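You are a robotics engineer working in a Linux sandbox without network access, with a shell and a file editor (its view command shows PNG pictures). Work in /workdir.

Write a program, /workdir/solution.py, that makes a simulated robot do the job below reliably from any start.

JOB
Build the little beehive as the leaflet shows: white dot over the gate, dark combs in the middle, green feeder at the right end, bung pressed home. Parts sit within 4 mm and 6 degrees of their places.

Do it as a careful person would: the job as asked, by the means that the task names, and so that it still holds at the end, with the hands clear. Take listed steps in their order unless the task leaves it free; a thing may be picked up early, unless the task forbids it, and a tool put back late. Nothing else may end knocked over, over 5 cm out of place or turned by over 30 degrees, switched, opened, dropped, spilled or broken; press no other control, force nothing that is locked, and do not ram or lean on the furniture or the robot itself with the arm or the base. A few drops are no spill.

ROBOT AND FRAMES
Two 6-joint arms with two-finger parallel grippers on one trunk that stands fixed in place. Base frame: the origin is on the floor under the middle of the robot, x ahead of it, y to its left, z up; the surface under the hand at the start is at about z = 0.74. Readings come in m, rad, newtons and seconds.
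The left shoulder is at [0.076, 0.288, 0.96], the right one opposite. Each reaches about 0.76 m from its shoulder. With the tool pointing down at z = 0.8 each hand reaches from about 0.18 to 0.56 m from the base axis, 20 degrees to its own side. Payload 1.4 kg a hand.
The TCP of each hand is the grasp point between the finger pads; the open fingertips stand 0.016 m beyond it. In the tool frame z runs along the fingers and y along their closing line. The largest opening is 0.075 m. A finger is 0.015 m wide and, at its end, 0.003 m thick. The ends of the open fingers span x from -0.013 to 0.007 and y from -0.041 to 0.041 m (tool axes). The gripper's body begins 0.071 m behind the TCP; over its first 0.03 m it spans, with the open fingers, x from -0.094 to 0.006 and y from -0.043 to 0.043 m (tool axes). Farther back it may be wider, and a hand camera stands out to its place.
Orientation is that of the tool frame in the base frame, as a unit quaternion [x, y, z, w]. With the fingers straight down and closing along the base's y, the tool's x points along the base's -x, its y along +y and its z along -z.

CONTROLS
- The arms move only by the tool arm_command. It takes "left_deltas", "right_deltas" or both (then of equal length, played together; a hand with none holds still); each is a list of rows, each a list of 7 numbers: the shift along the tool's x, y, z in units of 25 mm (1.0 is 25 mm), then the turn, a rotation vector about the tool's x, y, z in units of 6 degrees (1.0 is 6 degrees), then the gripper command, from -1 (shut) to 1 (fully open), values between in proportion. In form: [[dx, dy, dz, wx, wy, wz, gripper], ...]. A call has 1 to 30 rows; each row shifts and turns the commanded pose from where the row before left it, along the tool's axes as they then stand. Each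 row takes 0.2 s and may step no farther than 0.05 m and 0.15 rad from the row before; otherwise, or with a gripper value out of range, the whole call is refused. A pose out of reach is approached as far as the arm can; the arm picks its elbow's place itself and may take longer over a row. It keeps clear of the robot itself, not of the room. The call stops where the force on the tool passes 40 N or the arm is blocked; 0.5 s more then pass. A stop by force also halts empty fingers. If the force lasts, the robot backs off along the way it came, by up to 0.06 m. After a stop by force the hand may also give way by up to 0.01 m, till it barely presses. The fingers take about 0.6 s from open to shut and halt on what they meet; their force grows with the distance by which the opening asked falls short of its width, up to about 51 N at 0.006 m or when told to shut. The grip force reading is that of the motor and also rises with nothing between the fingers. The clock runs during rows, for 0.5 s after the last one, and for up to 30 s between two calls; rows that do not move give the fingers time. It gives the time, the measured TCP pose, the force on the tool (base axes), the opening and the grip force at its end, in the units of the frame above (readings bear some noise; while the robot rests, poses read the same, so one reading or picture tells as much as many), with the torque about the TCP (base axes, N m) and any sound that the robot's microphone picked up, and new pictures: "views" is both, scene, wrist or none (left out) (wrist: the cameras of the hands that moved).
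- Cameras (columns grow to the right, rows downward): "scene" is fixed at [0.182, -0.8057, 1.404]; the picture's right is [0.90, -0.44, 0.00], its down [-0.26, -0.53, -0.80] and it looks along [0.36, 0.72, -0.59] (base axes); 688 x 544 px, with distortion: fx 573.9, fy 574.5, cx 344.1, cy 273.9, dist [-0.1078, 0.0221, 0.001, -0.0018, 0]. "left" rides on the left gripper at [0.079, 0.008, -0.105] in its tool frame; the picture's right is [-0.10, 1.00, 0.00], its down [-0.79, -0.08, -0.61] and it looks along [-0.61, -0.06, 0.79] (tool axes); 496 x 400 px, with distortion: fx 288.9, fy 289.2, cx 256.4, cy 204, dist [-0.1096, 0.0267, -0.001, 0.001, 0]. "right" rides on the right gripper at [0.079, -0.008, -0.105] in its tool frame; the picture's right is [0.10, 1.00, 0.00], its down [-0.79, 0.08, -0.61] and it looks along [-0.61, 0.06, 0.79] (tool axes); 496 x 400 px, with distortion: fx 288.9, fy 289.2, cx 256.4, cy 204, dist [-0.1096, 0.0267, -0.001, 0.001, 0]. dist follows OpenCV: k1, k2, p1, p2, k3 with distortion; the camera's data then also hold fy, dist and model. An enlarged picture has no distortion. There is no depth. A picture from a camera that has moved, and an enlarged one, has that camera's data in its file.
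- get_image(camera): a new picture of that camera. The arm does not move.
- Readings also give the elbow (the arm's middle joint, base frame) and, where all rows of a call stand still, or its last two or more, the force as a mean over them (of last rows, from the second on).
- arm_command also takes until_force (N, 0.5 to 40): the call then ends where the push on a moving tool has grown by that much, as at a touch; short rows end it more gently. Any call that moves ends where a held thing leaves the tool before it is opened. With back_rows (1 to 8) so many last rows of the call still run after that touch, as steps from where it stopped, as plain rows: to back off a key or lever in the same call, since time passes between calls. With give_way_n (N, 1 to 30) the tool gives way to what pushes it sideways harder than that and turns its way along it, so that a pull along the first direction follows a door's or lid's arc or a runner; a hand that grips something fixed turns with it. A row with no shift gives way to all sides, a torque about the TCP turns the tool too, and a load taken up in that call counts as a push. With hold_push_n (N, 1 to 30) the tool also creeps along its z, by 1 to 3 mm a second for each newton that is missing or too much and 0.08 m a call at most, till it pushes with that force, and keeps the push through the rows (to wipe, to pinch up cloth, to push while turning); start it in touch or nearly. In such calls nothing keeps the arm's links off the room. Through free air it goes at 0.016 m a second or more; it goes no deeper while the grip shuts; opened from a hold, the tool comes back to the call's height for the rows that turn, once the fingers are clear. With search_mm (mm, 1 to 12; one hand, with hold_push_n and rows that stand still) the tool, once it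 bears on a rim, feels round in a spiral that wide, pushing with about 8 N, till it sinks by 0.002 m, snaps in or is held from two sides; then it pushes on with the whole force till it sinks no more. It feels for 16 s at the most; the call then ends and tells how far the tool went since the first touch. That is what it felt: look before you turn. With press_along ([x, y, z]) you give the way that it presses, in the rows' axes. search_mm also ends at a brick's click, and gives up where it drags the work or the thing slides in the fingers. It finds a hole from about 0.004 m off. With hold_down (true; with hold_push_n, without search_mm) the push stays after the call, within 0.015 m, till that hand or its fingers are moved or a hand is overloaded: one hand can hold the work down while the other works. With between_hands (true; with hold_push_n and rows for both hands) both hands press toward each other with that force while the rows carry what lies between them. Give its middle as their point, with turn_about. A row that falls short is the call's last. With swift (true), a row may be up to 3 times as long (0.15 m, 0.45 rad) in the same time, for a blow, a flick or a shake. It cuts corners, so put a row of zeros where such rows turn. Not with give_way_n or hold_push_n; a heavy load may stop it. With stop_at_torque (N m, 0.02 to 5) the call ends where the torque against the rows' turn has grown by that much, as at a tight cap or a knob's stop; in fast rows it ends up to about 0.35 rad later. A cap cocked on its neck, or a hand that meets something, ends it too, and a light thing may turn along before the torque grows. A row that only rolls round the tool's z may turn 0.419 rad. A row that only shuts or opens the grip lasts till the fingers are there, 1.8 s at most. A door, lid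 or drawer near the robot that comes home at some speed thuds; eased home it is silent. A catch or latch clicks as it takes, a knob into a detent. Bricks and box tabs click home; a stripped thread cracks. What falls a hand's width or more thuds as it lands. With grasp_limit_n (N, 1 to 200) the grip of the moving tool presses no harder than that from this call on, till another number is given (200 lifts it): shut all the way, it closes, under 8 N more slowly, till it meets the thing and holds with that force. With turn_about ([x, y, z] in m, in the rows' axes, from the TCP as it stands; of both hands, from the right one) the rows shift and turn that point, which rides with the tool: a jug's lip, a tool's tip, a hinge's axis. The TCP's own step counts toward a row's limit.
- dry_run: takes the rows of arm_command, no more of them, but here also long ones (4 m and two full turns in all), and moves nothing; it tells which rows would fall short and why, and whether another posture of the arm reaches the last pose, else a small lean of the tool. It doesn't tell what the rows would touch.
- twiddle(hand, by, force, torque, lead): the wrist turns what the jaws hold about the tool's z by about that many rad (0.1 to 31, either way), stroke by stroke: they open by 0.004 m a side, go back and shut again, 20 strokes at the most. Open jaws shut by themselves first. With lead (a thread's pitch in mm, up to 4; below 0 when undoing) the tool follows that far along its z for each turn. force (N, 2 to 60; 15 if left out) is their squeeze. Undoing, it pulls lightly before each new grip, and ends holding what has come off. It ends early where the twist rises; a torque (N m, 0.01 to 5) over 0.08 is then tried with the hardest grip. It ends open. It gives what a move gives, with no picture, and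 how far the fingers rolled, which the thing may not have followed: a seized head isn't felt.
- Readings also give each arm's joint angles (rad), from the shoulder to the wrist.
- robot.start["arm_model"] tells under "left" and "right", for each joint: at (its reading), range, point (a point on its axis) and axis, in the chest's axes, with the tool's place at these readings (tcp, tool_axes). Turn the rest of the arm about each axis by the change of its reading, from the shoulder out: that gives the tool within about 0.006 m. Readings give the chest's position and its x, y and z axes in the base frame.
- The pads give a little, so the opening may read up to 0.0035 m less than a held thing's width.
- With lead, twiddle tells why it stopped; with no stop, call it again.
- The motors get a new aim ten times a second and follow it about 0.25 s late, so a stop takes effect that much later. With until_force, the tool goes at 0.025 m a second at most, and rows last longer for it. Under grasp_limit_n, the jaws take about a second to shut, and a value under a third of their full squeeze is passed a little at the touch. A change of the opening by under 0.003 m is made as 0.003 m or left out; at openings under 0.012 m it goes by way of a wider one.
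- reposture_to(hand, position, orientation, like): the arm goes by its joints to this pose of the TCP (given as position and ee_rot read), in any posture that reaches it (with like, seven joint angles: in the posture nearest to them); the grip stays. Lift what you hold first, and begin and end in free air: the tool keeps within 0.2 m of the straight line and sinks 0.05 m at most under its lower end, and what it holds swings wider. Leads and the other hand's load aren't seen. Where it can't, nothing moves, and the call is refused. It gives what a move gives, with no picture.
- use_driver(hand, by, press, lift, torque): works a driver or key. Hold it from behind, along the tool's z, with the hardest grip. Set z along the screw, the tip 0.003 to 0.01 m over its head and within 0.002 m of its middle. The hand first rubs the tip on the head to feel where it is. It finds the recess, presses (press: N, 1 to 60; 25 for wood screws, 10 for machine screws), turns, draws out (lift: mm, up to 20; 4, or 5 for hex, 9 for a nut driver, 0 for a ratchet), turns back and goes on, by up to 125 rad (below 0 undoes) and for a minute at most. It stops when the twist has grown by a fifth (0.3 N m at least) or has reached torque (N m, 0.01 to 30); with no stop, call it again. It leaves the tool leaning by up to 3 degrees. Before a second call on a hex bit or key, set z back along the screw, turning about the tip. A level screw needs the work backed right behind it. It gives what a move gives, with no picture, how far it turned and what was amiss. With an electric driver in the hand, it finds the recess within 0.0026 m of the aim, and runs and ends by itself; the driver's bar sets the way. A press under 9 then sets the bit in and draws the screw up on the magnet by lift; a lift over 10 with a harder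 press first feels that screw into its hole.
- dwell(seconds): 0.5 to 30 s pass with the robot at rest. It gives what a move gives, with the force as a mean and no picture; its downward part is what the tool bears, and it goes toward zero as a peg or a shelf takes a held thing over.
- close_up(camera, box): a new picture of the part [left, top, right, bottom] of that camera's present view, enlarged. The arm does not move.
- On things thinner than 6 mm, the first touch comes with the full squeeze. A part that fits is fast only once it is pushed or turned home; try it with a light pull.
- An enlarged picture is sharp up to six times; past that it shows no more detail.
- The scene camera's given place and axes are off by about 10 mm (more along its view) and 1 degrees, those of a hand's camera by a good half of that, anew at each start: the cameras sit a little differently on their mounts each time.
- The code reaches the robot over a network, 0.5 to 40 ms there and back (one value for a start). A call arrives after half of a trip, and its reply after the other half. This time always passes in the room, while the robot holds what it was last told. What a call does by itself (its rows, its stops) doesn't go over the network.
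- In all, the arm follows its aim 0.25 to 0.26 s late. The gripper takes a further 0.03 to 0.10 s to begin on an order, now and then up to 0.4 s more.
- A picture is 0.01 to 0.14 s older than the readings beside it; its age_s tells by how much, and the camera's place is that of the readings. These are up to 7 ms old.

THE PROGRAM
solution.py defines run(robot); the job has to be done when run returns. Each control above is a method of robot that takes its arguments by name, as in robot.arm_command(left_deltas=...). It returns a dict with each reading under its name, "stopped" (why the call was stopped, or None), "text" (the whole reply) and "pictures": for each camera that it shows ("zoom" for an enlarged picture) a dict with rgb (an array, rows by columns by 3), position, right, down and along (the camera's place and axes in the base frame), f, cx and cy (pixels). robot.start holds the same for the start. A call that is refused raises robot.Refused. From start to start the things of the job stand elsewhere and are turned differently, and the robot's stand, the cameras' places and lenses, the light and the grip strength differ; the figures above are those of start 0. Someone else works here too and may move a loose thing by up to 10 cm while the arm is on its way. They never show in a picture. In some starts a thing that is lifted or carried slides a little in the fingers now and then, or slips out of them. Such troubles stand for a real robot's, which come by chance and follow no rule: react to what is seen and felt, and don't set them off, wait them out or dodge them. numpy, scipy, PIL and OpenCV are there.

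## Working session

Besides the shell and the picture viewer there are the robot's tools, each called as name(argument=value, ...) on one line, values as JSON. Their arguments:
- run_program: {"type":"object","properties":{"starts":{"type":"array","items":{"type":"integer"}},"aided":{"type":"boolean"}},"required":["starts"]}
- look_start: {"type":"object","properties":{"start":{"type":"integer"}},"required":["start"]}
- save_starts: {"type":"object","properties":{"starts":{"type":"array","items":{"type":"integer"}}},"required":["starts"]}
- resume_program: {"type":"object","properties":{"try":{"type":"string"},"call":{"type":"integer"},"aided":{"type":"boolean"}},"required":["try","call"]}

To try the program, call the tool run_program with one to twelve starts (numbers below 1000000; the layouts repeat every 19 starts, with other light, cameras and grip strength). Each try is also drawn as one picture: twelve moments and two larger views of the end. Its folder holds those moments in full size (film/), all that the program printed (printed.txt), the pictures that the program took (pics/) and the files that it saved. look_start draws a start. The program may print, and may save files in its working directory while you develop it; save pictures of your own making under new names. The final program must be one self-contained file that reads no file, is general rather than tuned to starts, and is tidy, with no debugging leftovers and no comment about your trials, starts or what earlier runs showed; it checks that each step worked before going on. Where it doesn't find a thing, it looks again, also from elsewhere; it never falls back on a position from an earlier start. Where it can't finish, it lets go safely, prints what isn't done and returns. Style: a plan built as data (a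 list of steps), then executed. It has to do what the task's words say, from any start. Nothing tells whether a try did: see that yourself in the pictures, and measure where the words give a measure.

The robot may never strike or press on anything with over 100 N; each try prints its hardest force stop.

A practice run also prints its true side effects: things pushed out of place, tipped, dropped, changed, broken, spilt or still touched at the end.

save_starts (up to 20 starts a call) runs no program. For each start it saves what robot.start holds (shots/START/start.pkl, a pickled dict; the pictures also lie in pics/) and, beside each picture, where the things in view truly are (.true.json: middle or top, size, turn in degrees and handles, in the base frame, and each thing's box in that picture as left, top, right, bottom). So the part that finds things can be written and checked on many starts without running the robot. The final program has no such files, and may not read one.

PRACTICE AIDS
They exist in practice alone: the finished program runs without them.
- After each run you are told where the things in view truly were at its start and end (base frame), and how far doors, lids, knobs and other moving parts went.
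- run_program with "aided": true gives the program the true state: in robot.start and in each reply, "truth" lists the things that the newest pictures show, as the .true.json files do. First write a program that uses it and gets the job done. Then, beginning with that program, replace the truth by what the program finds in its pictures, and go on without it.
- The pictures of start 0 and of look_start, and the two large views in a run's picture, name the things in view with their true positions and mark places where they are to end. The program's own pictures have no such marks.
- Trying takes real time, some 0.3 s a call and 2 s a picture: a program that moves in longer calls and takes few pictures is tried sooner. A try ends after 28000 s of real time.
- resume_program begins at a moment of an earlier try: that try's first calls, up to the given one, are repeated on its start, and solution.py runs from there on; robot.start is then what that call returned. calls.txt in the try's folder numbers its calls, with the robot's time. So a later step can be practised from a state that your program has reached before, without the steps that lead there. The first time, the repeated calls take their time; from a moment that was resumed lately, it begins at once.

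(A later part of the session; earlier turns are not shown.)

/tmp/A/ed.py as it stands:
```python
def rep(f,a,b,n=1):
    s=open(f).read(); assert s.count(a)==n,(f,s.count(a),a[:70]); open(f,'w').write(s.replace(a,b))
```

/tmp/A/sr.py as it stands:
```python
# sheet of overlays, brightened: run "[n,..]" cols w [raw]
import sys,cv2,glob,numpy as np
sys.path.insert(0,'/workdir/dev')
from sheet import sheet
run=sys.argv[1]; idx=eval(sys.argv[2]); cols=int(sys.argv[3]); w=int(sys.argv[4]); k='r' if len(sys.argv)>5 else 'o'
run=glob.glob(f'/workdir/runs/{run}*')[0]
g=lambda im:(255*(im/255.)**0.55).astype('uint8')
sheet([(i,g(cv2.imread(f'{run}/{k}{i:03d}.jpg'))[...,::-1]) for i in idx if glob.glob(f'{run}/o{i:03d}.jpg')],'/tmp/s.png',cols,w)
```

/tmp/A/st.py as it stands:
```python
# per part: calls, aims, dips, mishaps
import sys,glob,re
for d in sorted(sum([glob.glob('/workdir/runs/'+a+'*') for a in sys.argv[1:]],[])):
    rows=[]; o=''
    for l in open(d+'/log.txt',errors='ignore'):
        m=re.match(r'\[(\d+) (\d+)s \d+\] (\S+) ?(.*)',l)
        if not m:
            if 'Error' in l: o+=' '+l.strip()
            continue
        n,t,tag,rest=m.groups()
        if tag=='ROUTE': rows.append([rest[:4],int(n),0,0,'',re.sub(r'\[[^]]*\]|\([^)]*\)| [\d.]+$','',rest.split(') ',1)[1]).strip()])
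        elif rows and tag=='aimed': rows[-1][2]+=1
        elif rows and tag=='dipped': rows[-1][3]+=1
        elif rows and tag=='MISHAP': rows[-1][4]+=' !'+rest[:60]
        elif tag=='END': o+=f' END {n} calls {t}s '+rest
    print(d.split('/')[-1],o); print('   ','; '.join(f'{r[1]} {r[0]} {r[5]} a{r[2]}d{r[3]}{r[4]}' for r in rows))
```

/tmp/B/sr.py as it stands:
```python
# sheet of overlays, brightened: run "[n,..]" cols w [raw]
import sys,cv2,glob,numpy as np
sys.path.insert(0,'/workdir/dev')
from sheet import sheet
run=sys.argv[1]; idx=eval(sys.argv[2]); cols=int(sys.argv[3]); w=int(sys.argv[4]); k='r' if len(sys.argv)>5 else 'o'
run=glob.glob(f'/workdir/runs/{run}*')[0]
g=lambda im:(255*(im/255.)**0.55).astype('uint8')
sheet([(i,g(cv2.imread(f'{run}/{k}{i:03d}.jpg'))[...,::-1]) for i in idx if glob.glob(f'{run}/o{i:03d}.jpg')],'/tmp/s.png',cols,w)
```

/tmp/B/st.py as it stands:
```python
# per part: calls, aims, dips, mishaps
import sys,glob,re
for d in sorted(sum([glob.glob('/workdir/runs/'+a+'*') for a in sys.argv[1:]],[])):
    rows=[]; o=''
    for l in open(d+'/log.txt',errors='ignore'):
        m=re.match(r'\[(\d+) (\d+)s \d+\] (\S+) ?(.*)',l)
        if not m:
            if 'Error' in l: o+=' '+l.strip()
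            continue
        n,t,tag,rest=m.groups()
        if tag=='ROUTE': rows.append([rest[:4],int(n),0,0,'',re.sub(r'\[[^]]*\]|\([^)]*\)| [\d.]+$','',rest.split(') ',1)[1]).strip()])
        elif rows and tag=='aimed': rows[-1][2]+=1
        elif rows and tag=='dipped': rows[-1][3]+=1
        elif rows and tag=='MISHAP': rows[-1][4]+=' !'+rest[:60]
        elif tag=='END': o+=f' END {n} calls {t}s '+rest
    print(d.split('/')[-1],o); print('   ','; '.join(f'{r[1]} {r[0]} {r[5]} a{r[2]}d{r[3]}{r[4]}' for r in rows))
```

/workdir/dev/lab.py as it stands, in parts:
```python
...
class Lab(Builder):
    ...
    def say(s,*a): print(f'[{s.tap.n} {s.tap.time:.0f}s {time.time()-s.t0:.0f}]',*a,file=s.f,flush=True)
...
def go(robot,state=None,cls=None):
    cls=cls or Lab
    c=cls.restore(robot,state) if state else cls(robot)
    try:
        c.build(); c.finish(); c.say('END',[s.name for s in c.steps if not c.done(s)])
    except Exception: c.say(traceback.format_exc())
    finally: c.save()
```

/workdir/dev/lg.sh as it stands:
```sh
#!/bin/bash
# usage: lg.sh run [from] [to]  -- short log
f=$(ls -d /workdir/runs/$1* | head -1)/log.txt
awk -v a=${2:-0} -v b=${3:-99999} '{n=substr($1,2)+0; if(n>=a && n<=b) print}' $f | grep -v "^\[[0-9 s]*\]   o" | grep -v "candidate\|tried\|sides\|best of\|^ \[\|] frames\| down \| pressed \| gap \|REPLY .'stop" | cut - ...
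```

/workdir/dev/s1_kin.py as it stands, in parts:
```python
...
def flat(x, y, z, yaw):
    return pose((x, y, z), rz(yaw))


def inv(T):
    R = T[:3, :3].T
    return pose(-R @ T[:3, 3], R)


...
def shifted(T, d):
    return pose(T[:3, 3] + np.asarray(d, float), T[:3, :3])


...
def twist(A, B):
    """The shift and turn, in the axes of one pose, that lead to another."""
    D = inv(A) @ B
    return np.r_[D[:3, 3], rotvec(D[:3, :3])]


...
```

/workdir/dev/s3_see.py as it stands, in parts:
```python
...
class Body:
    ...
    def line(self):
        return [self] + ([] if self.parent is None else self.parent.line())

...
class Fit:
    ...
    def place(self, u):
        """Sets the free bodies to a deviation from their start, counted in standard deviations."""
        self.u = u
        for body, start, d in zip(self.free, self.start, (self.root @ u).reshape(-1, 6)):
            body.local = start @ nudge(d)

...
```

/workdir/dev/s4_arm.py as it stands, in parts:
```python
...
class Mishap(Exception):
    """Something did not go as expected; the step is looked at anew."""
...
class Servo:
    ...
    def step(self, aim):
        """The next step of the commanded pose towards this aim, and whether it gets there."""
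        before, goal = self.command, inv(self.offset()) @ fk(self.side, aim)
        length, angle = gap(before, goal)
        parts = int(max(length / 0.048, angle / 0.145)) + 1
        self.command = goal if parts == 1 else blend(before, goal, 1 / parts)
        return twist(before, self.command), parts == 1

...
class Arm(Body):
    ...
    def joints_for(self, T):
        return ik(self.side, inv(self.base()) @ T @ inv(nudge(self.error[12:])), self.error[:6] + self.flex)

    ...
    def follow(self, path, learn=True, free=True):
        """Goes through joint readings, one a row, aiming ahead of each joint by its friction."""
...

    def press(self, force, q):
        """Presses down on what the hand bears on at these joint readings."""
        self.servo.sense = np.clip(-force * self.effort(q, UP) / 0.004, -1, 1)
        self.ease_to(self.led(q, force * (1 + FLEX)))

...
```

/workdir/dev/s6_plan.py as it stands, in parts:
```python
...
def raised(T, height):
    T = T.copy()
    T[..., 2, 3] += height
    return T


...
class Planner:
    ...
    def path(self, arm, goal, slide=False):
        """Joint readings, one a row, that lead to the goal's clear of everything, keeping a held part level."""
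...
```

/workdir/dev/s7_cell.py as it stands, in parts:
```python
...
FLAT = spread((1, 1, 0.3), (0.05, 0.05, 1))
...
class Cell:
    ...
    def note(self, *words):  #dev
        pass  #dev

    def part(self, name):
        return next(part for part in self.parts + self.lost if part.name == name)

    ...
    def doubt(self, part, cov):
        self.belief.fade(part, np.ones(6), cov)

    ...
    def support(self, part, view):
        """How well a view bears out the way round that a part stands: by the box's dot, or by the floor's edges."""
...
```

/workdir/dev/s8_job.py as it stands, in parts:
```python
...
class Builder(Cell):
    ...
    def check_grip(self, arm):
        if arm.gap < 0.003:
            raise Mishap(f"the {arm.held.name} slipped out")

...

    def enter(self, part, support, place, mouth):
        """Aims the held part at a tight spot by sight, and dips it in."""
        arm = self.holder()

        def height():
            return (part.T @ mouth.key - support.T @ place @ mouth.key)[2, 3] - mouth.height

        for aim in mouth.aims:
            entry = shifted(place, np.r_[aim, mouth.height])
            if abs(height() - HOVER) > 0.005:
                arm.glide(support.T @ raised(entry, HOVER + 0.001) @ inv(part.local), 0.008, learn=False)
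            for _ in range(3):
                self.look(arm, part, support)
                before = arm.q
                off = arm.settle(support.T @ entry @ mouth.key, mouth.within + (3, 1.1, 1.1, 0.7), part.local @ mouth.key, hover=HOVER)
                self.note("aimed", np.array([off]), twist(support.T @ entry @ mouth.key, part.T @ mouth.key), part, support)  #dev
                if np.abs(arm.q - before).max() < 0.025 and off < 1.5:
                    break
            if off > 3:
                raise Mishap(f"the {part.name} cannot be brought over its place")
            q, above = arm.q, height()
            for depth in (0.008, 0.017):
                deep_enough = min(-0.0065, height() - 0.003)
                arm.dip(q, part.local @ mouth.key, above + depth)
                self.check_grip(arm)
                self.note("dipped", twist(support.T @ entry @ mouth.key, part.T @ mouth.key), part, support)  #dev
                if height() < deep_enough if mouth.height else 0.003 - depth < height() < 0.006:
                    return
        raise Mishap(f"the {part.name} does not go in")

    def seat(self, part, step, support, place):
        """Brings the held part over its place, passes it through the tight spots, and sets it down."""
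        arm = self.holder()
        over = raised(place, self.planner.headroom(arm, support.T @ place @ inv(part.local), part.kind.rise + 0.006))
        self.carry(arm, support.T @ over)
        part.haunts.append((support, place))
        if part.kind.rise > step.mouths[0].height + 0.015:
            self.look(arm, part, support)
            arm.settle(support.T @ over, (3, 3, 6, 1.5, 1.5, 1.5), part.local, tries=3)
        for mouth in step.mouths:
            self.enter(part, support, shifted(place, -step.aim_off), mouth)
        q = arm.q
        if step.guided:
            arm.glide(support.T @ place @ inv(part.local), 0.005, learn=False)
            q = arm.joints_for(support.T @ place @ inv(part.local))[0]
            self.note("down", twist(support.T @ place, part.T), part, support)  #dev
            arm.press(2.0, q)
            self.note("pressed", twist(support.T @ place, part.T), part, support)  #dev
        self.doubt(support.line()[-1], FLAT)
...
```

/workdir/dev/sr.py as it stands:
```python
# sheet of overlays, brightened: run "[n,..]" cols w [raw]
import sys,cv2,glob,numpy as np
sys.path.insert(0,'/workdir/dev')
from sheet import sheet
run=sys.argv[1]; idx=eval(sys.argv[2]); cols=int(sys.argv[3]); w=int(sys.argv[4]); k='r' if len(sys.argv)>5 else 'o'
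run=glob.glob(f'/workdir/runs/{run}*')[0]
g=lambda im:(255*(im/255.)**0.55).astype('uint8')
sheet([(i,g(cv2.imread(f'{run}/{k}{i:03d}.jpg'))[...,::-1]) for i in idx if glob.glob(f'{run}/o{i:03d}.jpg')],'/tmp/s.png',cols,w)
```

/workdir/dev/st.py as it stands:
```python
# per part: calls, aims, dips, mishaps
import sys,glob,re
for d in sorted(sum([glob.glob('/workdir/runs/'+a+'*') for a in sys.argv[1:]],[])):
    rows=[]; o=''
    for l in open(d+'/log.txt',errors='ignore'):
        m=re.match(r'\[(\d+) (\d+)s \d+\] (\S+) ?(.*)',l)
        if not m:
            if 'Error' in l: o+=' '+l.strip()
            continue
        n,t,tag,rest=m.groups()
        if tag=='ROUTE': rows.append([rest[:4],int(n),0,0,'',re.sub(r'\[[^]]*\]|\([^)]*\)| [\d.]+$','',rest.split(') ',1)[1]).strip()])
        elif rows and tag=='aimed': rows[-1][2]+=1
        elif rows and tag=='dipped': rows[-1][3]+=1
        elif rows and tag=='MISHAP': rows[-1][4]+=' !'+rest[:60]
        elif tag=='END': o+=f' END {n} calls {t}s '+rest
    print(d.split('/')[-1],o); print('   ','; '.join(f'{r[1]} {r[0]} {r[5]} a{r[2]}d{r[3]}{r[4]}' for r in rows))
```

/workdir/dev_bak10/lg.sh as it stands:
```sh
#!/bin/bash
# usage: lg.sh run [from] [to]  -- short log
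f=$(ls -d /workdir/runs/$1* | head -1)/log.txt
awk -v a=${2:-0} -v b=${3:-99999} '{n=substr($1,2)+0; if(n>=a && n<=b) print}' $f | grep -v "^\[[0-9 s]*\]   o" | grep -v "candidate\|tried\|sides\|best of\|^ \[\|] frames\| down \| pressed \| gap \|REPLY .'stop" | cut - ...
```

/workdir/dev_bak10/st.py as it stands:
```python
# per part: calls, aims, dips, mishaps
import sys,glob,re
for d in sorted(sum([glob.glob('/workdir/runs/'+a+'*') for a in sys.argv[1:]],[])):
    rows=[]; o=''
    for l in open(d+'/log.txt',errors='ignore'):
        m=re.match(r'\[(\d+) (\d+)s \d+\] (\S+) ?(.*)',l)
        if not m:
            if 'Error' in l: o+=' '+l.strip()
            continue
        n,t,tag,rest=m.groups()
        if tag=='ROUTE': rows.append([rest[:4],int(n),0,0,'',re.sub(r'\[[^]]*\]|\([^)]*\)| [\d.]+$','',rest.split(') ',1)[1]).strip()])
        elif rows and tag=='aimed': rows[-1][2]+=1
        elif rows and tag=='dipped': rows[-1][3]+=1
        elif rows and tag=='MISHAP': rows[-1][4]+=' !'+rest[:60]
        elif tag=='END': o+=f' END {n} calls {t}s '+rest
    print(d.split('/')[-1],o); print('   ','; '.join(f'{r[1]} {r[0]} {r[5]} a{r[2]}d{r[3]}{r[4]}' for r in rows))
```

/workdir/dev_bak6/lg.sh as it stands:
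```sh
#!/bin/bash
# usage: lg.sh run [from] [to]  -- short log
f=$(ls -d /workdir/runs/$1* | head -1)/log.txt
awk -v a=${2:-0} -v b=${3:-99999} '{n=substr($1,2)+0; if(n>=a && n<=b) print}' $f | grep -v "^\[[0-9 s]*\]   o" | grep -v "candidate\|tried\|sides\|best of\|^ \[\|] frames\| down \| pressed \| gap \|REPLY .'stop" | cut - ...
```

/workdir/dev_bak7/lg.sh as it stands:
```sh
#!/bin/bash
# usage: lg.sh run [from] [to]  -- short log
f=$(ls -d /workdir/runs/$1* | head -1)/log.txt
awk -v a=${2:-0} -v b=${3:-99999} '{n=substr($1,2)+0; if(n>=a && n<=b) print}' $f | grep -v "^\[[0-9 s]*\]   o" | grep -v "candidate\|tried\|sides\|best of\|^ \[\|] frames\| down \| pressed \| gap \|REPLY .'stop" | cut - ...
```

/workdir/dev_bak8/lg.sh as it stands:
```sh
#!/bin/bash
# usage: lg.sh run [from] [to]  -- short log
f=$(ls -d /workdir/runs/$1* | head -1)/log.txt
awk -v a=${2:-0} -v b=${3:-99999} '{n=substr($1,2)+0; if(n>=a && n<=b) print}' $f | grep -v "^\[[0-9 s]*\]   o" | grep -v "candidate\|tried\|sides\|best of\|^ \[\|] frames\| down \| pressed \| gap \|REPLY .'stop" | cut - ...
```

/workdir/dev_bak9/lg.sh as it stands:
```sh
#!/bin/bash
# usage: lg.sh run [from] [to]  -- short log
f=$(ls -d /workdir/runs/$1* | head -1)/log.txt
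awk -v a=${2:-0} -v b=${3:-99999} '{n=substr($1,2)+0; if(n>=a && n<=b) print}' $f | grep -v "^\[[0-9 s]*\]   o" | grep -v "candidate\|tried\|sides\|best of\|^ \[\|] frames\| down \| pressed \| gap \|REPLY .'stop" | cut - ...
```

```bash
cd /workdir/dev; cat > /tmp/e2.py <<'E'
from ed import rep
rep('s4_arm.py','''    def press(self, force, q):
''','''    def stir(self, T, offset):
        """Leads a pose that rides on the hand round this one in small circles, twisting it to and fro."""
        t = np.linspace(0, 2 * math.pi, 21)
        sizes = np.minimum(np.minimum(t, t[::-1]), 1.0)[:, None] * (0.004, 0.004, 0, 0.045)
        way = [T @ flat(*each) @ inv(offset) for each in sizes * np.c_[np.cos(2 * t), np.sin(2 * t), t, np.sin(3 * t)]]
        self.follow(self.joints_for(np.array(way))[0], learn=False)

    def press(self, force, q):
''')
rep('s8_job.py','''    def enter(self, part, support, place, mouth):
        """Aims the held part at a tight spot by sight, and dips it in."""
''','''    def enter(self, part, support, place, mouth, guided):
        """Aims the held part at a tight spot by sight and dips it in; a guided part that catches is stirred."""
''')
rep('s8_job.py','''                    return
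        raise Mishap(f"the {part.name} does not go in")
''','''                    return
            if guided:
                deep_enough = min(-0.0065, height() - 0.003)
                arm.stir(support.T @ raised(entry, -0.013) @ mouth.key, part.local @ mouth.key)
                self.check_grip(arm)
                self.doubt(support.line()[-1], FLAT)
                self.note("stirred", twist(support.T @ entry @ mouth.key, part.T @ mouth.key), part, support)  #dev
                if height() < deep_enough:
                    return
        raise Mishap(f"the {part.name} does not go in")
''')
rep('s8_job.py','''shifted(place, -step.aim_off), mouth)''','''shifted(place, -step.aim_off), mouth, step.guided)''')
E
PYTHONPATH=.:$PYTHONPATH python3 /tmp/e2.py; grep -n "def flat" -A3 s1_kin.py
```

```text
41:def flat(x, y, z, yaw):
42-    return pose((x, y, z), rz(yaw))
43-
44-
```

resume_program(try="045_start2132", call=346, aided=true)

```text
start 2132: the program ran to its end; ended at 1154 s after 232 calls; force stops 0; side effects: none; picture: runs/046_start2132/film.png
truly, at the start (base frame, m): hive floor middle [0.67, 0.003, 0.758], turned 98.0 degrees; entrance gate middle [0.472, 0.191, 0.765], turned -118.0 degrees; hive box middle [0.7, 0.332, 0.795], turned 70.0 degrees; foundation frame middle [0.462, -0.134, 0.797], turned -93.0 degrees; foundation frame middle [0.455, -0.257, 0.797], turned -93.0 degrees; comb frame middle [0.46, -0.175, 0.797], turned -93.0 degrees; comb frame middle [0.451, -0.339, 0.797], turned -93.0 degrees; foundation frame middle [0.453, -0.298, 0.797], turned -93.0 degrees; frame feeder middle [0.458, -0.216, 0.797], turned -93.0 degrees; crown board middle [0.471, 0.385, 0.752], turned -80.0 degrees; hive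 roof middle [0.702, -0.339, 0.785], turned 90.0 degrees; cork bung middle [0.437, -0.005, 0.755], turned 174.0 degrees; gate block middle [0.472, 0.191, 0.748], turned -118.0 degrees; frame rack middle [0.457, -0.236, 0.789], turned -93.0 degrees
truly, at the end (base frame, m): hive floor middle [0.591, 0.035, 0.758], turned 119.0 degrees; hive box middle [0.576, 0.026, 0.813], turned 119.0 degrees; hive roof middle [0.577, 0.026, 0.901], turned -61.0 degrees; gate block middle [0.472, 0.191, 0.748], turned -118.0 degrees; frame rack middle [0.458, -0.236, 0.789], turned -93.0 degrees
The beehive is built.
```

```bash
cd /workdir/dev; python3 st.py 046; ./lg.sh 046 346 420
```

```text
046_start2132  END 578 calls 1154s []
    346 crow l45> a0d0 !stopped in row 20 (left hand): the held thing left the tool;; 380 crow l45> a1d1; 415 crow r45> a1d1; 441 bung l45> a1d1; 485 roof r54~50=l54> a0d0 !the fingers missed the roof; 518 roof r70~28=l54> a3d2
[346 0s 3] ROUTE crown board (468,390,740,100) l45[6 2]>(575,31,868,120) 0.9
[355 649s 23] at grasp [ 0.4  0.8 -0.3  0.2 -0.3 -0.1]
[360 661s 39] REPLY {'heard': 'thud'}
[360 661s 39] MISHAP stopped in row 20 (left hand): the held thing left the tool; the commanded pose is now the measured one
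[380 717s 81] ROUTE crown board (495,317,749,112) l45[3 6]>(575,31,868,120) 0.9
[386 729s 93] at grasp [-1.1 -0.5 -0.8 -0.4  0.3 -0.2]
[397 751s 131] aimed [0.7] [-0.5 -1.1  8.1 -0.2  0.   0. ] | err [-0.1 -0.2  0.1] t0
[398 754s 135] dipped [-1.1 -1.6 -0.6  0.2 -0.3  0.3] | err [ 0.6 -0.3 -0.6] t0
[403 758s 142] left [-1.6 -1.5  0.  -0.   0.   0.3] | err [ 0.2 -0.1  0. ] t0
[415 805s 185] ROUTE crown board (577,30,868,120) r45[1 6]>(575,31,868,120) 0.9
```

```bash
cd /workdir/dev; awk '{n=substr($1,2)+0; if(n>=485 && n<=545) print}' ../runs/046_start2132/log.txt | cut -c1-170; cat t40.py; python3 t40.py 046_start2132 488 500 roof,rack; echo; awk '{n=substr($1,2)+0; if(n>=402 && n<=470) print}' ../runs/045_start2136/log.txt | cut -c1-170
```

```text
[485 930s 358]   o56  
[485 930s 359] ROUTE roof (703,-334,739,90) r54[30  0]~50=(350,-60,920,-100)l54[-30   0]>(575,32,856,-60) 22.4
[490 957s 380]   o57  
[492 957s 383]   o58  righ[ 2.  -1.3  0.7 -0.   0.2 -0. ] 
[496 965s 391] at grasp [-0.6 -0.5 -1.8  0.1  0.1 -0.1]
[497 966s 393] gap 0.0
[497 966s 393] MISHAP the fingers missed the roof
[501 972s 399]   o60 roo:0.1/99/0.1 roof[-1.1 -0.6 -0.1  0.8  0.7  2.8] BAD roof
[501 972s 399]   o61  
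[501 972s 399] stray roof
[502 972s 401]   o62  
[502 972s 401] candidate roof (703,-334,739,90) 0.39 0.64
[503 972s 403] best of roof [2.] 50 [-14.9 -15.    4.1  -0.3  -0.1  18.7]
[503 972s 403] tried roof (718,-349,744,109) 0.54 0.20
[503 972s 403] candidate roof (723,-350,740,116) 0.60 0.74
[504 972s 404] best of roof [9.4] 229 [10.  -7.6  1.  -0.1 -0.2 -6.8]
[504 972s 404] tried roof (726,-338,741,109) 0.68 0.94
[504 972s 404]   o63  
[510 998s 425]   o64  
[516 1020s 440]   o66  
[518 1029s 447] ROUTE roof (726,-337,740,109) r70[39  0]~28=(350,-60,920,-100)l54[-16   0]>(575,32,856,-60) 18.9
[522 1044s 456]   o68  
[524 1044s 458]   o69  
[524 1044s 458] best of roof [8.4] 339 [-0.1 -0.   0.  -0.   0.  -0. ]
[524 1044s 459] best of roof [8.4 8.5 8.5 8.5 8.4 8.5 8.5] 342 [-0.   0.2  0.9 -0.  -0.   0. ]
[526 1049s 461] at grasp [0.4 0.5 0.6 0.6 0.4 0.5]
[527 1050s 463] gap 0.0218
[530 1052s 466]   o71 roo:1.0/272/0.9 roof[ 5.   0.7  0.1 -0.  -0.9  0.1] 
[533 1055s 470]   o73 roo:1.0/276/1.0 roof[-1.4 -2.   1.6 -0.4  0.5 -0. ] 
[537 1071s 490]   o75 roo:0.9/216/0.7 roof[ 0.9  1.7 -0.4  0.8 -0.1 -0.1] 
[537 1071s 490] best of roof [8.9] 278 [ 0. -0.  0.  0.  0.  0.]
[537 1071s 491] best of roof [9.] 281 [0.  0.  0.1 0.  0.1 0. ]
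[541 1083s 503]   o77 roo:1.0/269/0.9 
[542 1086s 506] at grasp [-0.5  0.5 -0.2  0.3  0.1  0. ]
[543 1087s 507] gap 0.0218
from lab import *
import glob
run=glob.glob(f'/workdir/runs/{sys.argv[1]}*')[0] if (sys:=__import__('sys')) else 0
a,b=int(sys.argv[2]),int(sys.argv[3]); names=sys.argv[4].split(',')
st,log=pickle.load(open(run+'/log.pkl','rb'))
off=int(sys.argv[5]) if len(sys.argv)>5 else 0
for i,(n,k,r) in enumerate(log,1+off):
    if a<=i<=b:
        h='left' if 'left_deltas' in k else 'right'
        s=f"{i} {n[:7]} {len(k.get(h+'_deltas',[]))}"
        if n=='arm_command': s+=f" {h[0]} {np.array(r[h+'_position'])*1e3} F{np.array(r[h+'_wrist_force'])} gap {r[h+'_finger_gap']*1e3:.1f} {r['stopped'] or ''}"
        for t in r.get('truth') or []:
            if NM.get(t['name']) in names and (t['name'] not in('comb frame','foundation frame') or t['centre'][2]>.8 or len(sys.argv)>6): s+=f" | {NM[t['name']]} {np.array(t['centre'])*1e3} y{t['yaw']} t{t['tilt']}"
        print(s)

[402 801s 854]   o181  
[402 801s 855] ROUTE roof (785,-306,739,-5) r70[-30   0]=(350,-60,920,80)l62[30  0]>(627,-8,856,137) 13.3
[405 813s 862]   o182  
[407 813s 864]   o183  
[409 818s 866] at grasp [ 0.2 -0.6 -1.   0.1  0.4 -0.3]
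[410 819s 867] gap 0.0219
[413 822s 872]   o185 roo:1.0/264/0.9 rac:0.0/58/0.1 roof[ 4.8  0.3  6.2  0.1 -1.4 -0.3] BAD rack
[413 822s 872]   o187 roo:1.0/264/0.9 roof[ 4.8  0.3  6.2  0.1 -1.4 -0.3] 
[418 841s 892]   o189 roo:0.9/182/0.5 rac:0.4/23/0.3 roof[-2.4 -0.9 -2.  -0.7  1.  -0. ] 
[422 852s 902]   o191 roo:1.0/254/0.9 rac:0.3/24/0.2 BAD rack
[422 852s 902]   o193 roo:1.0/254/0.9 
[424 857s 906] at grasp [-0.7  0.5  0.   0.5 -0.1 -0.1]
[425 858s 908] gap 0.0219
[433 875s 923]   o195 roo:1.0/308/1.0 rac:0.3/24/0.2 left[-1.7  1.4 -0.6 -0.   0.   0.1] BAD rack
[433 875s 923]   o197 roo:1.0/308/1.0 left[-1.7  1.4 -0.6 -0.   0.   0.1] 
[437 888s 938]   o199 roo:0.8/266/0.7 rac:0.6/31/0.4 
[441 893s 944]   o201 roo:0.9/284/0.8 rac:0.6/34/0.4 
[441 893s 944] aimed [0.7] [ 0.1 -1.   7.  -0.2  0.2  0.3] | err [ 0.6 -0.1 -0. ] t0
[442 895s 946] dipped [ 2.  -0.8 -8.6  0.3 -1.2  0.3] | err [ 0.5 -0.8 -0.7] t1
[445 897s 949]   o203 roo:0.9/293/0.9 rac:0.7/35/0.4 
[446 899s 951] aimed [0.9] [-2.  -1.1  9.3 -0.3  0.3  0.2] | err [ 1.1 -1.6 -0.2] t0
[447 901s 953] dipped [-2.3 -1.  -0.5 -0.1 -0.3  0.1] | err [ 0.5 -1.5 -1. ] t0
[452 906s 959]   o205 rac:0.6/44/0.4 left[ 3.6 -1.2  1.7  0.1  0.7 -0.4] 
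[452 906s 959] left [-2.6 -1.2  0.2 -0.2  0.   0.1] | err [ 0.5 -1.5 -0.3] t0
[453 906s 960]   o207 rac:0.3/209/0.1 BAD rack
[453 906s 960]   o208  
[453 906s 960] stray rack
[454 906s 961]   o209  
[454 906s 962] candidate rack (522,-291,740,87) 0.51 1.00
[455 906s 963] best of rack [8.3] 425 [-0.6 22.2 -1.1  0.  -0.2 -0.1]
[455 906s 963] tried rack (500,-290,739,87) 0.95 0.83
[455 906s 963]   o210  
[459 917s 970]   o211  left[ 1.5  1.6  2.5  0.1 -0.2  0.6] 
[465 940s 983]   o213  
[467 952s 988] ROUTE roof (630,-8,856,137) l62[30  0]>(627,-8,856,137) 2.7
[470 964s 996]   o215  
```

```bash
cd /workdir/dev; python3 t40.py 045_start2136 403 414 roof,rack; python3 t40.py 046_start2132 488 502 roof,rack 346; python3 sr.py 045_start2136 "[182,183,184,185,186]" 3 500; cp /tmp/s.png /tmp/s1.png;  python3 sr.py 046_start2132 "[57,58,59,60]" 2 600
```

```text
403 arm_com 30 r [ 748.6 -253.9  924.4] F[-7.2 -0.6  0.9] gap 45.9  | roof [ 785. -306.  785.] y175.0 t0 | rack [ 522. -291.  789.] y-93.0 t0
404 arm_com 13 r [ 747.9 -308.3  879.2] F[-1.6 -0.5 -1.3] gap 45.9  | roof [ 785. -306.  785.] y175.0 t0 | rack [ 522. -291.  789.] y-93.0 t0
405 close_u 0 | roof [ 785. -306.  785.] y175.0 t0 | rack [ 522. -291.  789.] y-93.0 t0
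406 get_ima 0 | roof [ 785. -306.  785.] y175.0 t0 | rack [ 522. -291.  789.] y-93.0 t0
407 close_u 0 | roof [ 785. -306.  785.] y175.0 t0 | rack [ 522. -291.  789.] y-93.0 t0
408 arm_com 9 r [ 748.5 -308.3  837.7] F[ 1.2 -0.2 -0.9] gap 45.9  | roof [ 785. -306.  785.] y175.0 t0 | rack [ 522. -291.  789.] y-93.0 t0
409 arm_com 6 r [ 750.2 -308.   840.8] F[ 3.   0.3 -0.8] gap 45.9  | roof [ 785. -306.  785.] y175.0 t0 | rack [ 522. -291.  789.] y-93.0 t0
410 arm_com 3 r [ 750.1 -308.5  840.9] F[ 3.7 -0.7  0.4] gap 21.9  | roof [ 785. -306.  785.] y175.0 t0 | rack [ 522. -291.  789.] y-93.0 t0
411 arm_com 13 r [ 738.6 -308.1  890.7] F[ 1.4 -0.1 -1.8] gap 21.9 stopped in row 13 (right hand): the arm was blocked; the commanded pose is now the measured one | roof [ 769. -306.  832.] y175.0 t5 | rack [ 516. -291.  789.] y-93.0 t0
412 get_ima 0 | roof [ 769. -306.  832.] y175.0 t5 | rack [ 515. -291.  789.] y-93.0 t0
413 close_u 0 | roof [ 768. -306.  831.] y175.0 t5 | rack [ 515. -291.  789.] y-93.0 t0
414 arm_com 30 r [ 553.5 -181.4 1032.4] F[ 5.7 -0.5 -3.9] gap 21.9  | roof [ 582. -159.  977.] y-134.0 t2 | rack [ 500. -292.  789.] y-93.0 t0
488 arm_com 30 r [ 517.  -468.6  986. ] F[-4.8 -0.2 -0.9] gap 75.0  | roof [ 702. -339.  785.] y90.0 t0 | rack [ 458. -236.  789.] y-93.0 t0
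489 arm_com 29 r [ 700.9 -337.8  867.5] F[-3.2 -0.1  0.5] gap 75.0  | roof [ 702. -339.  785.] y90.0 t0 | rack [ 458. -236.  789.] y-93.0 t0
490 close_u 0 | roof [ 702. -339.  785.] y90.0 t0 | rack [ 458. -236.  789.] y-93.0 t0
491 get_ima 0 | roof [ 702. -339.  785.] y90.0 t0 | rack [ 458. -236.  789.] y-93.0 t0
492 close_u 0 | roof [ 702. -339.  785.] y90.0 t0 | rack [ 458. -236.  789.] y-93.0 t0
493 arm_com 8 r [ 702.6 -337.3  833.4] F[ 4.3 -0.6  1.3] gap 75.0  | roof [ 702. -339.  785.] y90.0 t0 | rack [ 458. -236.  789.] y-93.0 t0
494 arm_com 6 r [ 702.4 -338.   833.3] F[-0.9 -0.8  0.2] gap 75.0  | roof [ 702. -339.  785.] y90.0 t0 | rack [ 458. -236.  789.] y-93.0 t0
495 arm_com 6 r [ 702.4 -337.5  833.3] F[-1.3 -1.2  0.2] gap 75.0  | roof [ 702. -339.  785.] y90.0 t0 | rack [ 458. -236.  789.] y-93.0 t0
496 arm_com 6 r [ 702.6 -337.3  833.2] F[ 2.7 -1.1  0. ] gap 75.0  | roof [ 702. -339.  785.] y90.0 t0 | rack [ 458. -236.  789.] y-93.0 t0
497 arm_com 3 r [ 709.2 -341.7  851.6] F[-2.4 -0.6  3.1] gap 0.0  | roof [ 725. -342.  785.] y109.0 t0 | rack [ 458. -236.  789.] y-93.0 t0
498 arm_com 3 l [276.2 354.7 955.7] F[-1.3  0.8 -0.6] gap 29.9  | roof [ 725. -342.  785.] y109.0 t0 | rack [ 458. -236.  789.] y-93.0 t0
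499 arm_com 3 r [ 709.3 -340.3  851.1] F[-4.9 -0.7  1.7] gap 29.9  | roof [ 725. -342.  785.] y109.0 t0 | rack [ 458. -236.  789.] y-93.0 t0
500 arm_com 10 r [ 708.6 -340.8  892.9] F[-1.4 -0.3 -0.3] gap 29.9  | roof [ 725. -342.  785.] y109.0 t0 | rack [ 458. -236.  789.] y-93.0 t0
501 close_u 0 | roof [ 725. -342.  785.] y109.0 t0 | rack [ 458. -236.  789.] y-93.0 t0
502 get_ima 0 | roof [ 725. -342.  785.] y109.0 t0 | rack [ 458. -236.  789.] y-93.0 t0
```

View /tmp/s1.png

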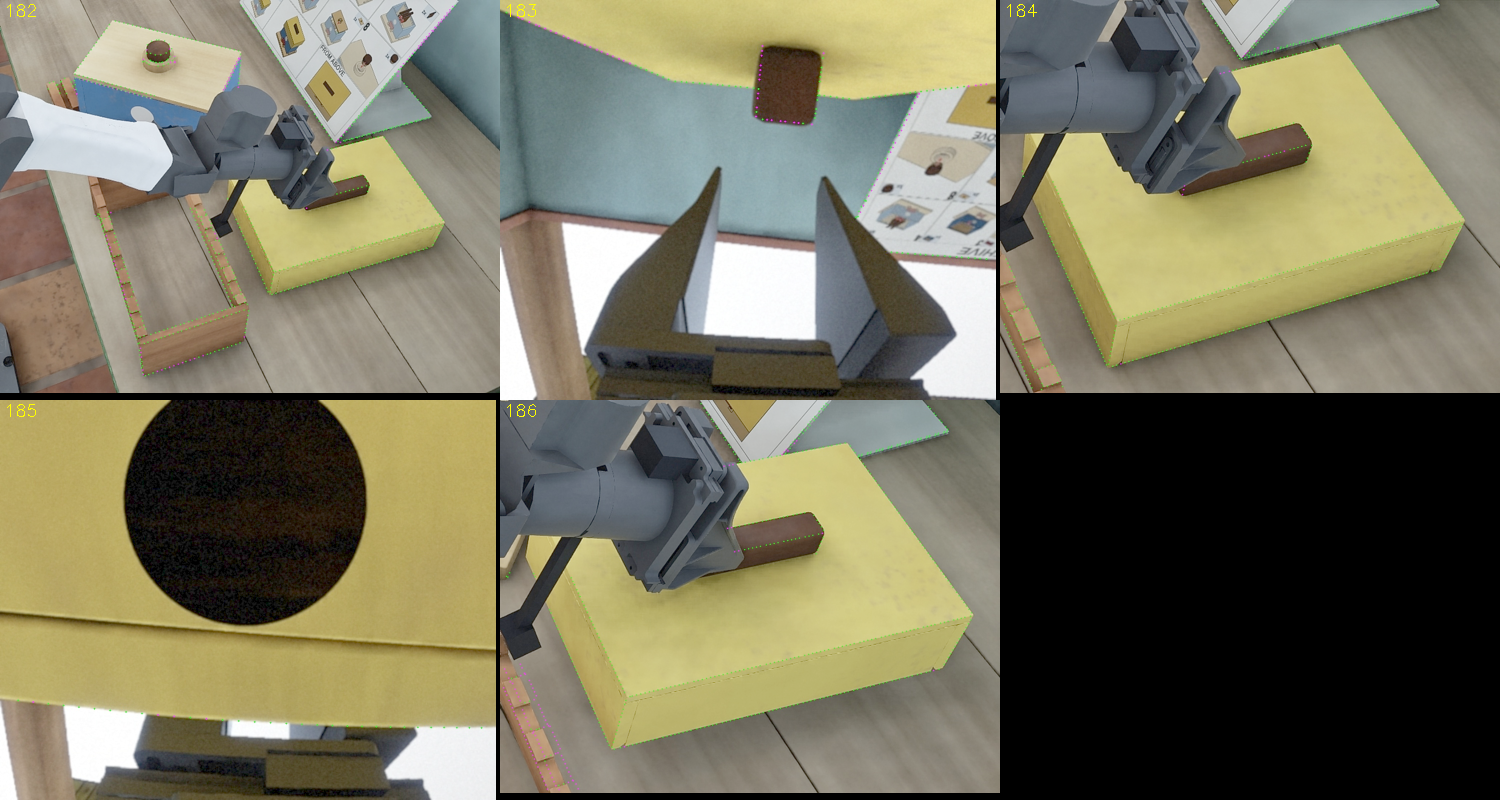

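View /tmp/s.png

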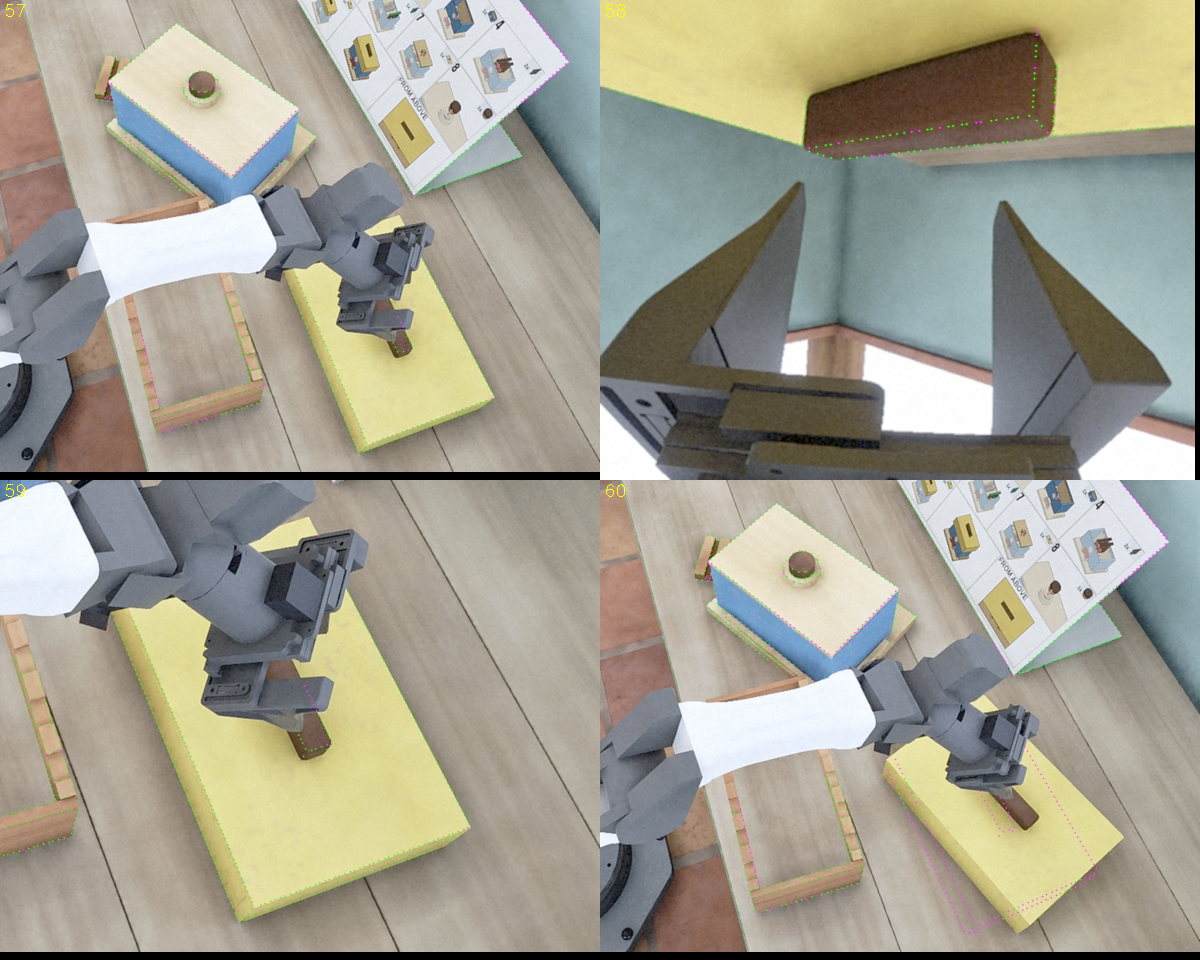

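```bash
cd /workdir/dev; cat > ../solution.py <<'E'
import sys; sys.path.insert(0,'/workdir/dev')
from lab import *
class T(Lab):
    def enter(s,part,support,place,mouth,guided):
        if mouth.height>0.05: return super().enter(part,support,place,mouth,guided)
        import copy
        for b in [(0,0,0),(0,0,0),(3.5,0,0),(-3.5,0,0),(0,2.2,0),(0,-2.2,0),(0,0,2.2),(0,0,-2.2),(2,1.5,1.5),(-2,-1.5,-1.5)]:
            m=copy.copy(mouth); m.aims=m.aims[:1]
            s.say('BIAS',b)
            try: super().enter(part,support,place@flat(b[0]/1e3,b[1]/1e3,0,math.radians(b[2])),m,guided); s.say('IN')
            except Mishap as e: s.say('OUT',e)
        raise SystemError
def run(robot):
    go(robot,'/workdir/runs/045_start2131/state217.pkl',T)
E
ls ../runs/045_start2131/*217*
```

```text
../runs/045_start2131/o217.jpg
../runs/045_start2131/r217.jpg
../runs/045_start2131/state217.pkl
```

resume_program(try="045_start2131", call=217, aided=true)

```text
start 2131: the program ran to its end; ended at 710 s after 136 calls; force stops 0; side effects: hv new2 is still touched; picture: runs/047_start2131/film.png
truly, at the start (base frame, m): hive floor middle [0.652, 0.007, 0.758], turned -95.0 degrees; entrance gate middle [0.479, 0.104, 0.765], turned -86.0 degrees; hive box middle [0.699, 0.39, 0.795], turned 89.0 degrees; foundation frame middle [0.451, -0.131, 0.797], turned -90.0 degrees; foundation frame middle [0.45, -0.254, 0.797], turned -90.0 degrees; comb frame middle [0.45, -0.172, 0.797], turned -90.0 degrees; comb frame middle [0.449, -0.336, 0.797], turned -90.0 degrees; foundation frame middle [0.449, -0.295, 0.797], turned -90.0 degrees; frame feeder middle [0.45, -0.213, 0.797], turned -90.0 degrees; crown board middle [0.505, 0.386, 0.752],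 turned -103.0 degrees; hive roof middle [0.819, -0.305, 0.785], turned -2.0 degrees; cork bung middle [0.402, -0.002, 0.755], turned -118.0 degrees; gate block middle [0.479, 0.104, 0.748], turned -86.0 degrees; frame rack middle [0.45, -0.233, 0.789], turned -90.0 degrees
truly, at the end (base frame, m): hive floor middle [0.61, -0.033, 0.758], turned 127.0 degrees; entrance gate middle [0.664, 0.008, 0.778], turned -53.0 degrees; hive box middle [0.598, -0.043, 0.813], turned 127.0 degrees; foundation frame middle [0.451, -0.131, 0.797], turned -90.0 degrees; foundation frame middle [0.45, -0.254, 0.797], turned -90.0 degrees; comb frame middle [0.588, -0.029, 0.817], turned -53.0 degrees; comb frame middle [0.609, -0.056, 0.817], turned -53.0 degrees; foundation frame middle [0.653, -0.112, 0.829], turned -55.0 degrees; frame feeder middle [0.45, -0.213, 0.797], turned -90.0 degrees; crown board middle [0.505, 0.386, 0.752], turned -103.0 degrees; hive roof middle [0.819, -0.305, 0.785], turned -2.0 degrees; cork bung middle [0.402, -0.002, 0.755], turned -118.0 degrees; frame rack middle [0.45, -0.233, 0.789], turned -90.0 degrees; gate block middle [0.478, 0.104, 0.748], turned -86.0 degrees; leaflet middle [0.926, 0.072, 0.873], turned -80.0 degrees
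```

```bash
cd /workdir/dev; ./lg.sh 047 | cut -c1-120
```

```text
[217 0s 3] ROUTE foundation (451,-297,749,89) r45[ 0 28]>(649,-114,770,127) 1.7
[224 483s 17] at grasp [ 0.9 -0.2  1.2 -0.2  0.1  0. ]
[237 506s 47] aimed [0.9] [-0.  -0.6  4.3 -0.4  0.1 -0.1] | err [ 0.6 -0.1  0.1] t0
[238 507s 48] dipped [-0.1  0.6 -3.2  0.2 -0.3 -0.2] | err [-0.3 -0.1 -1.5] t0
[239 509s 50] dipped [  1.    2.1 -12.    1.   -0.6  -0.2] | err [-0.1 -0.1 -1.3] t1
[239 509s 50] BIAS (0, 0, 0)
[244 516s 59] aimed [0.8] [-1.6 -1.6  8.4 -0.2 -0.2  0.2] | err [ 2.5 -0.3 -0.3] t0
[245 517s 61] dipped [-1.  -1.7 -1.6  0.4 -0.5  0.2] | err [ 2.5  0.5 -1.4] t0
[246 519s 62] dipped [-1.7 -3.8 -2.3  0.2 -0.4  0.2] | err [ 3. -0. -2.] t0
[247 524s 69] stirred [-0.3 -4.1 -2.6 -1.3  0.2  0.1] | err [ 1.  -0.2 -1.3] t2
[247 524s 69] OUT the foundation does not go in
[247 524s 69] BIAS (0, 0, 0)
[250 526s 72] aimed [0.9] [-0.6 -0.3  5.1  0.  -0.  -0.5] | err [ 1.4 -0.5 -0.7] t0
[251 528s 75] dipped [ 0.3  0.  -2.   0.6 -0.3 -0.4] | err [ 1.9 -0.6 -1.8] t0
[252 530s 77] dipped [ 0.4 -2.2 -4.6  0.5 -0.7 -0.1] | err [ 0.4 -0.3 -2.4] t0
[253 535s 86] stirred [  0.4  -2.  -11.6  -0.2   0.1   0. ] | err [ 0.7 -1.1 -0.4] t1
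[253 535s 86] IN
[253 535s 86] BIAS (3.5, 0, 0)
[257 540s 93] aimed [0.7] [-0.5 -0.9  5.6 -0.  -0.5  0.4] | err [ 1.7 -0.3 -0.3] t0
[258 542s 95] dipped [-0.  -0.  -3.   0.7 -0.8  0.4] | err [ 1.7  0.2 -1.9] t0
[259 543s 98] dipped [-1.6 -1.8 -4.9  0.6 -0.5  0.2] | err [ 2.6  0.2 -2.8] t0
[260 548s 106] stirred [-2.2 -1.7 -8.6 -0.3  0.6 -0.2] | err [ 2.1 -0.9 -0.6] t1
[260 548s 106] IN
[260 548s 106] BIAS (-3.5, 0, 0)
[271 565s 125] aimed [1.5] [-0.9 -2.   9.1 -0.  -0.1  0.1] | err [ 1.  -0.2 -0.9] t1
[272 567s 127] dipped [-0.9 -1.7 -2.2  0.6 -0.4  0.2] | err [ 0.7 -0.3 -2.2] t0
[273 568s 128] dipped [-0.7 -1.7 -2.7  0.7 -0.4  0.2] | err [ 0.8 -0.3 -2.7] t0
[274 574s 136] stirred [-1.1 -5.  -0.2 -1.8  0.3  0.1] | err [ 0.9 -2.2 -0.2] t1
[274 574s 136] OUT the foundation does not go in
[274 574s 136] BIAS (0, 2.2, 0)
[279 580s 146] aimed [0.9] [-1.6 -1.3  9.8  0.1 -0.1  0.1] | err [ 1.3 -0.6 -0.2] t1
[280 581s 148] dipped [-1.5 -1.  -0.6  0.7 -0.3  0.1] | err [ 1.  -0.6 -1.6] t1
[281 583s 150] dipped [ 0.2 -1.5 -3.   0.7 -0.7  0.5] | err [ 0.8 -0.6 -2.1] t1
[282 588s 158] stirred [ -1.   -2.4 -12.2  -0.5   0.2   0.1] | err [-0.5 -0.1 -0.2] t1
[282 588s 158] IN
[282 588s 158] BIAS (0, -2.2, 0)
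[293 605s 180] aimed [1.3] [-1.8 -0.7  5.8  1.   0.3 -0.4] | err [ 1.1 -0.1 -0.3] t1
[294 607s 182] dipped [-2.5  0.3 -0.6  1.5  0.1 -0.5] | err [ 0.   0.4 -2.7] t1
[295 608s 184] dipped [-2.6 -1.4 -1.5  1.1  0.2 -0.4] | err [ 0.3  0.7 -2.6] t1
[296 614s 191] stirred [ 0.  -1.4 -1.7 -0.8  0.2  0.1] | err [ 0.7 -0.1 -0.8] t1
[296 614s 191] OUT the foundation does not go in
[296 614s 191] BIAS (0, 0, 2.2)
[302 621s 203] aimed [0.9] [-0.2 -1.1  4.7 -0.2 -0.4  0. ] | err [ 1.   1.1 -1.4] t1
[303 623s 205] dipped [ 1.3 -0.1 -3.8  0.4 -0.9  0.3] | err [ 1.6  1.  -1.9] t0
[304 624s 206] dipped [ 1.2 -0.7 -5.   0.3 -1.2 -0. ] | err [ 0.9  0.9 -3.2] t1
[305 630s 215] stirred [ -0.3  -2.  -12.3  -0.3   0.1  -0.2] | err [ 0.5  1.5 -1.5] t2
[305 630s 215] IN
[305 630s 215] BIAS (0, 0, -2.2)
[315 645s 238] aimed [0.8] [-0.5 -0.7  7.6 -0.4  0.3 -0.5] | err [ 4.   0.9 -1.6] t1
[320 651s 249] aimed [0.7] [-1.4 -1.   7.5 -0.1  0.4 -0.3] | err [ 1.6  0.8 -0.6] t1
[321 652s 251] dipped [-0.8 -0.9 -2.   0.4  0.1 -0.2] | err [ 2.4  1.2 -2.1] t1
[322 654s 253] dipped [-0.7 -0.8 -2.7  0.4  0.1 -0.2] | err [ 2.5  1.3 -2.8] t1
[323 659s 260] stirred [-1.4 -3.4 -2.2 -1.4  0.1  0.2] | err [ 2.3 -1.6 -1.3] t2
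[323 659s 260] OUT the foundation does not go in
[323 659s 260] BIAS (2, 1.5, 1.5)
[328 666s 268] aimed [0.8] [-0.2 -1.4  7.1 -0.7 -0.1  0.3] | err [ 1.2 -0.4 -1. ] t1
[329 667s 269] dipped [-0.5 -1.5 -0.8 -0.4 -0.3  0.3] | err [ 1.1 -0.2 -1.9] t1
[330 669s 271] dipped [-1.4 -2.  -5.5 -0.3 -0.4  0.1] | err [ 1.4  0.9 -2.7] t1
[331 674s 277] stirred [ -1.3  -2.6 -11.6  -0.5   0.3  -0.1] | err [ 0.4  0.7 -0.7] t1
[331 674s 277] IN
[331 674s 277] BIAS (-2, -1.5, -1.5)
[342 691s 299] aimed [3.5] [ 0.5  1.1  4.5  0.1 -0.6  0.1] | err [ 1.8 -0.2 -1.6] t0
[350 702s 312] aimed [0.9] [-1.7 -0.9  6.9 -0.3 -0.4  0. ] | err [ 2.  -0.5 -0.3] t1
[351 704s 314] dipped [-1.2 -0.6 -2.3  0.3 -0.6  0. ] | err [ 2.7  0.2 -2.4] t1
[352 705s 316] dipped [-0.1 -1.1 -2.6  0.3 -0.6  0.1] | err [ 3.8 -0.4 -2.8] t1
[353 710s 325] stirred [ 1.3 -4.8 -3.2 -1.2 -0.   0.7] | err [ 2.2 -3.2 -1.4] t3
[353 710s 325] OUT the foundation does not go in
[353 710s 325] Traceback (most recent call last):
  File "/workdir/dev/lab.py", line 101, in go
    c.build(); c.finish(); c.say('END',[s.name for s in c.steps if not c.done(s)])
    ~~~~~~~^^
  File "/workdir/dev/s8_job.py", line 441, in build
    self.advance(step)
    ~~~~~~~~~~~~^^^^^^
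  File "/workdir/dev/s8_job.py", line 394, in advance
    return self.seat(part, step, support, min(places, key=lambda place: gap(support.T @ place, move[1])[1]))
           ~~~~~~~~~^^^^^^^^^^^^^^^^^^^^^^^^^^^^^^^^^^^^^^^^^^^^^^^^^^^^^^^^^^^^^^^^^^^^^^^^^^^^^^^^^^^^^^^^
  File "/workdir/dev/s8_job.py", line 260, in seat
    self.enter(part, support, shifted(place, -step.aim_off), mouth, step.guided)
    ~~~~~~~~~~^^^^^^^^^^^^^^^^^^^^^^^^^^^^^^^^^^^^^^^^^^^^^^^^^^^^^^^^^^^^^^^^^^
  File "solution.py", line 12, in enter
    raise SystemError
SystemError

[353 710s 325] robot calls took 305
```

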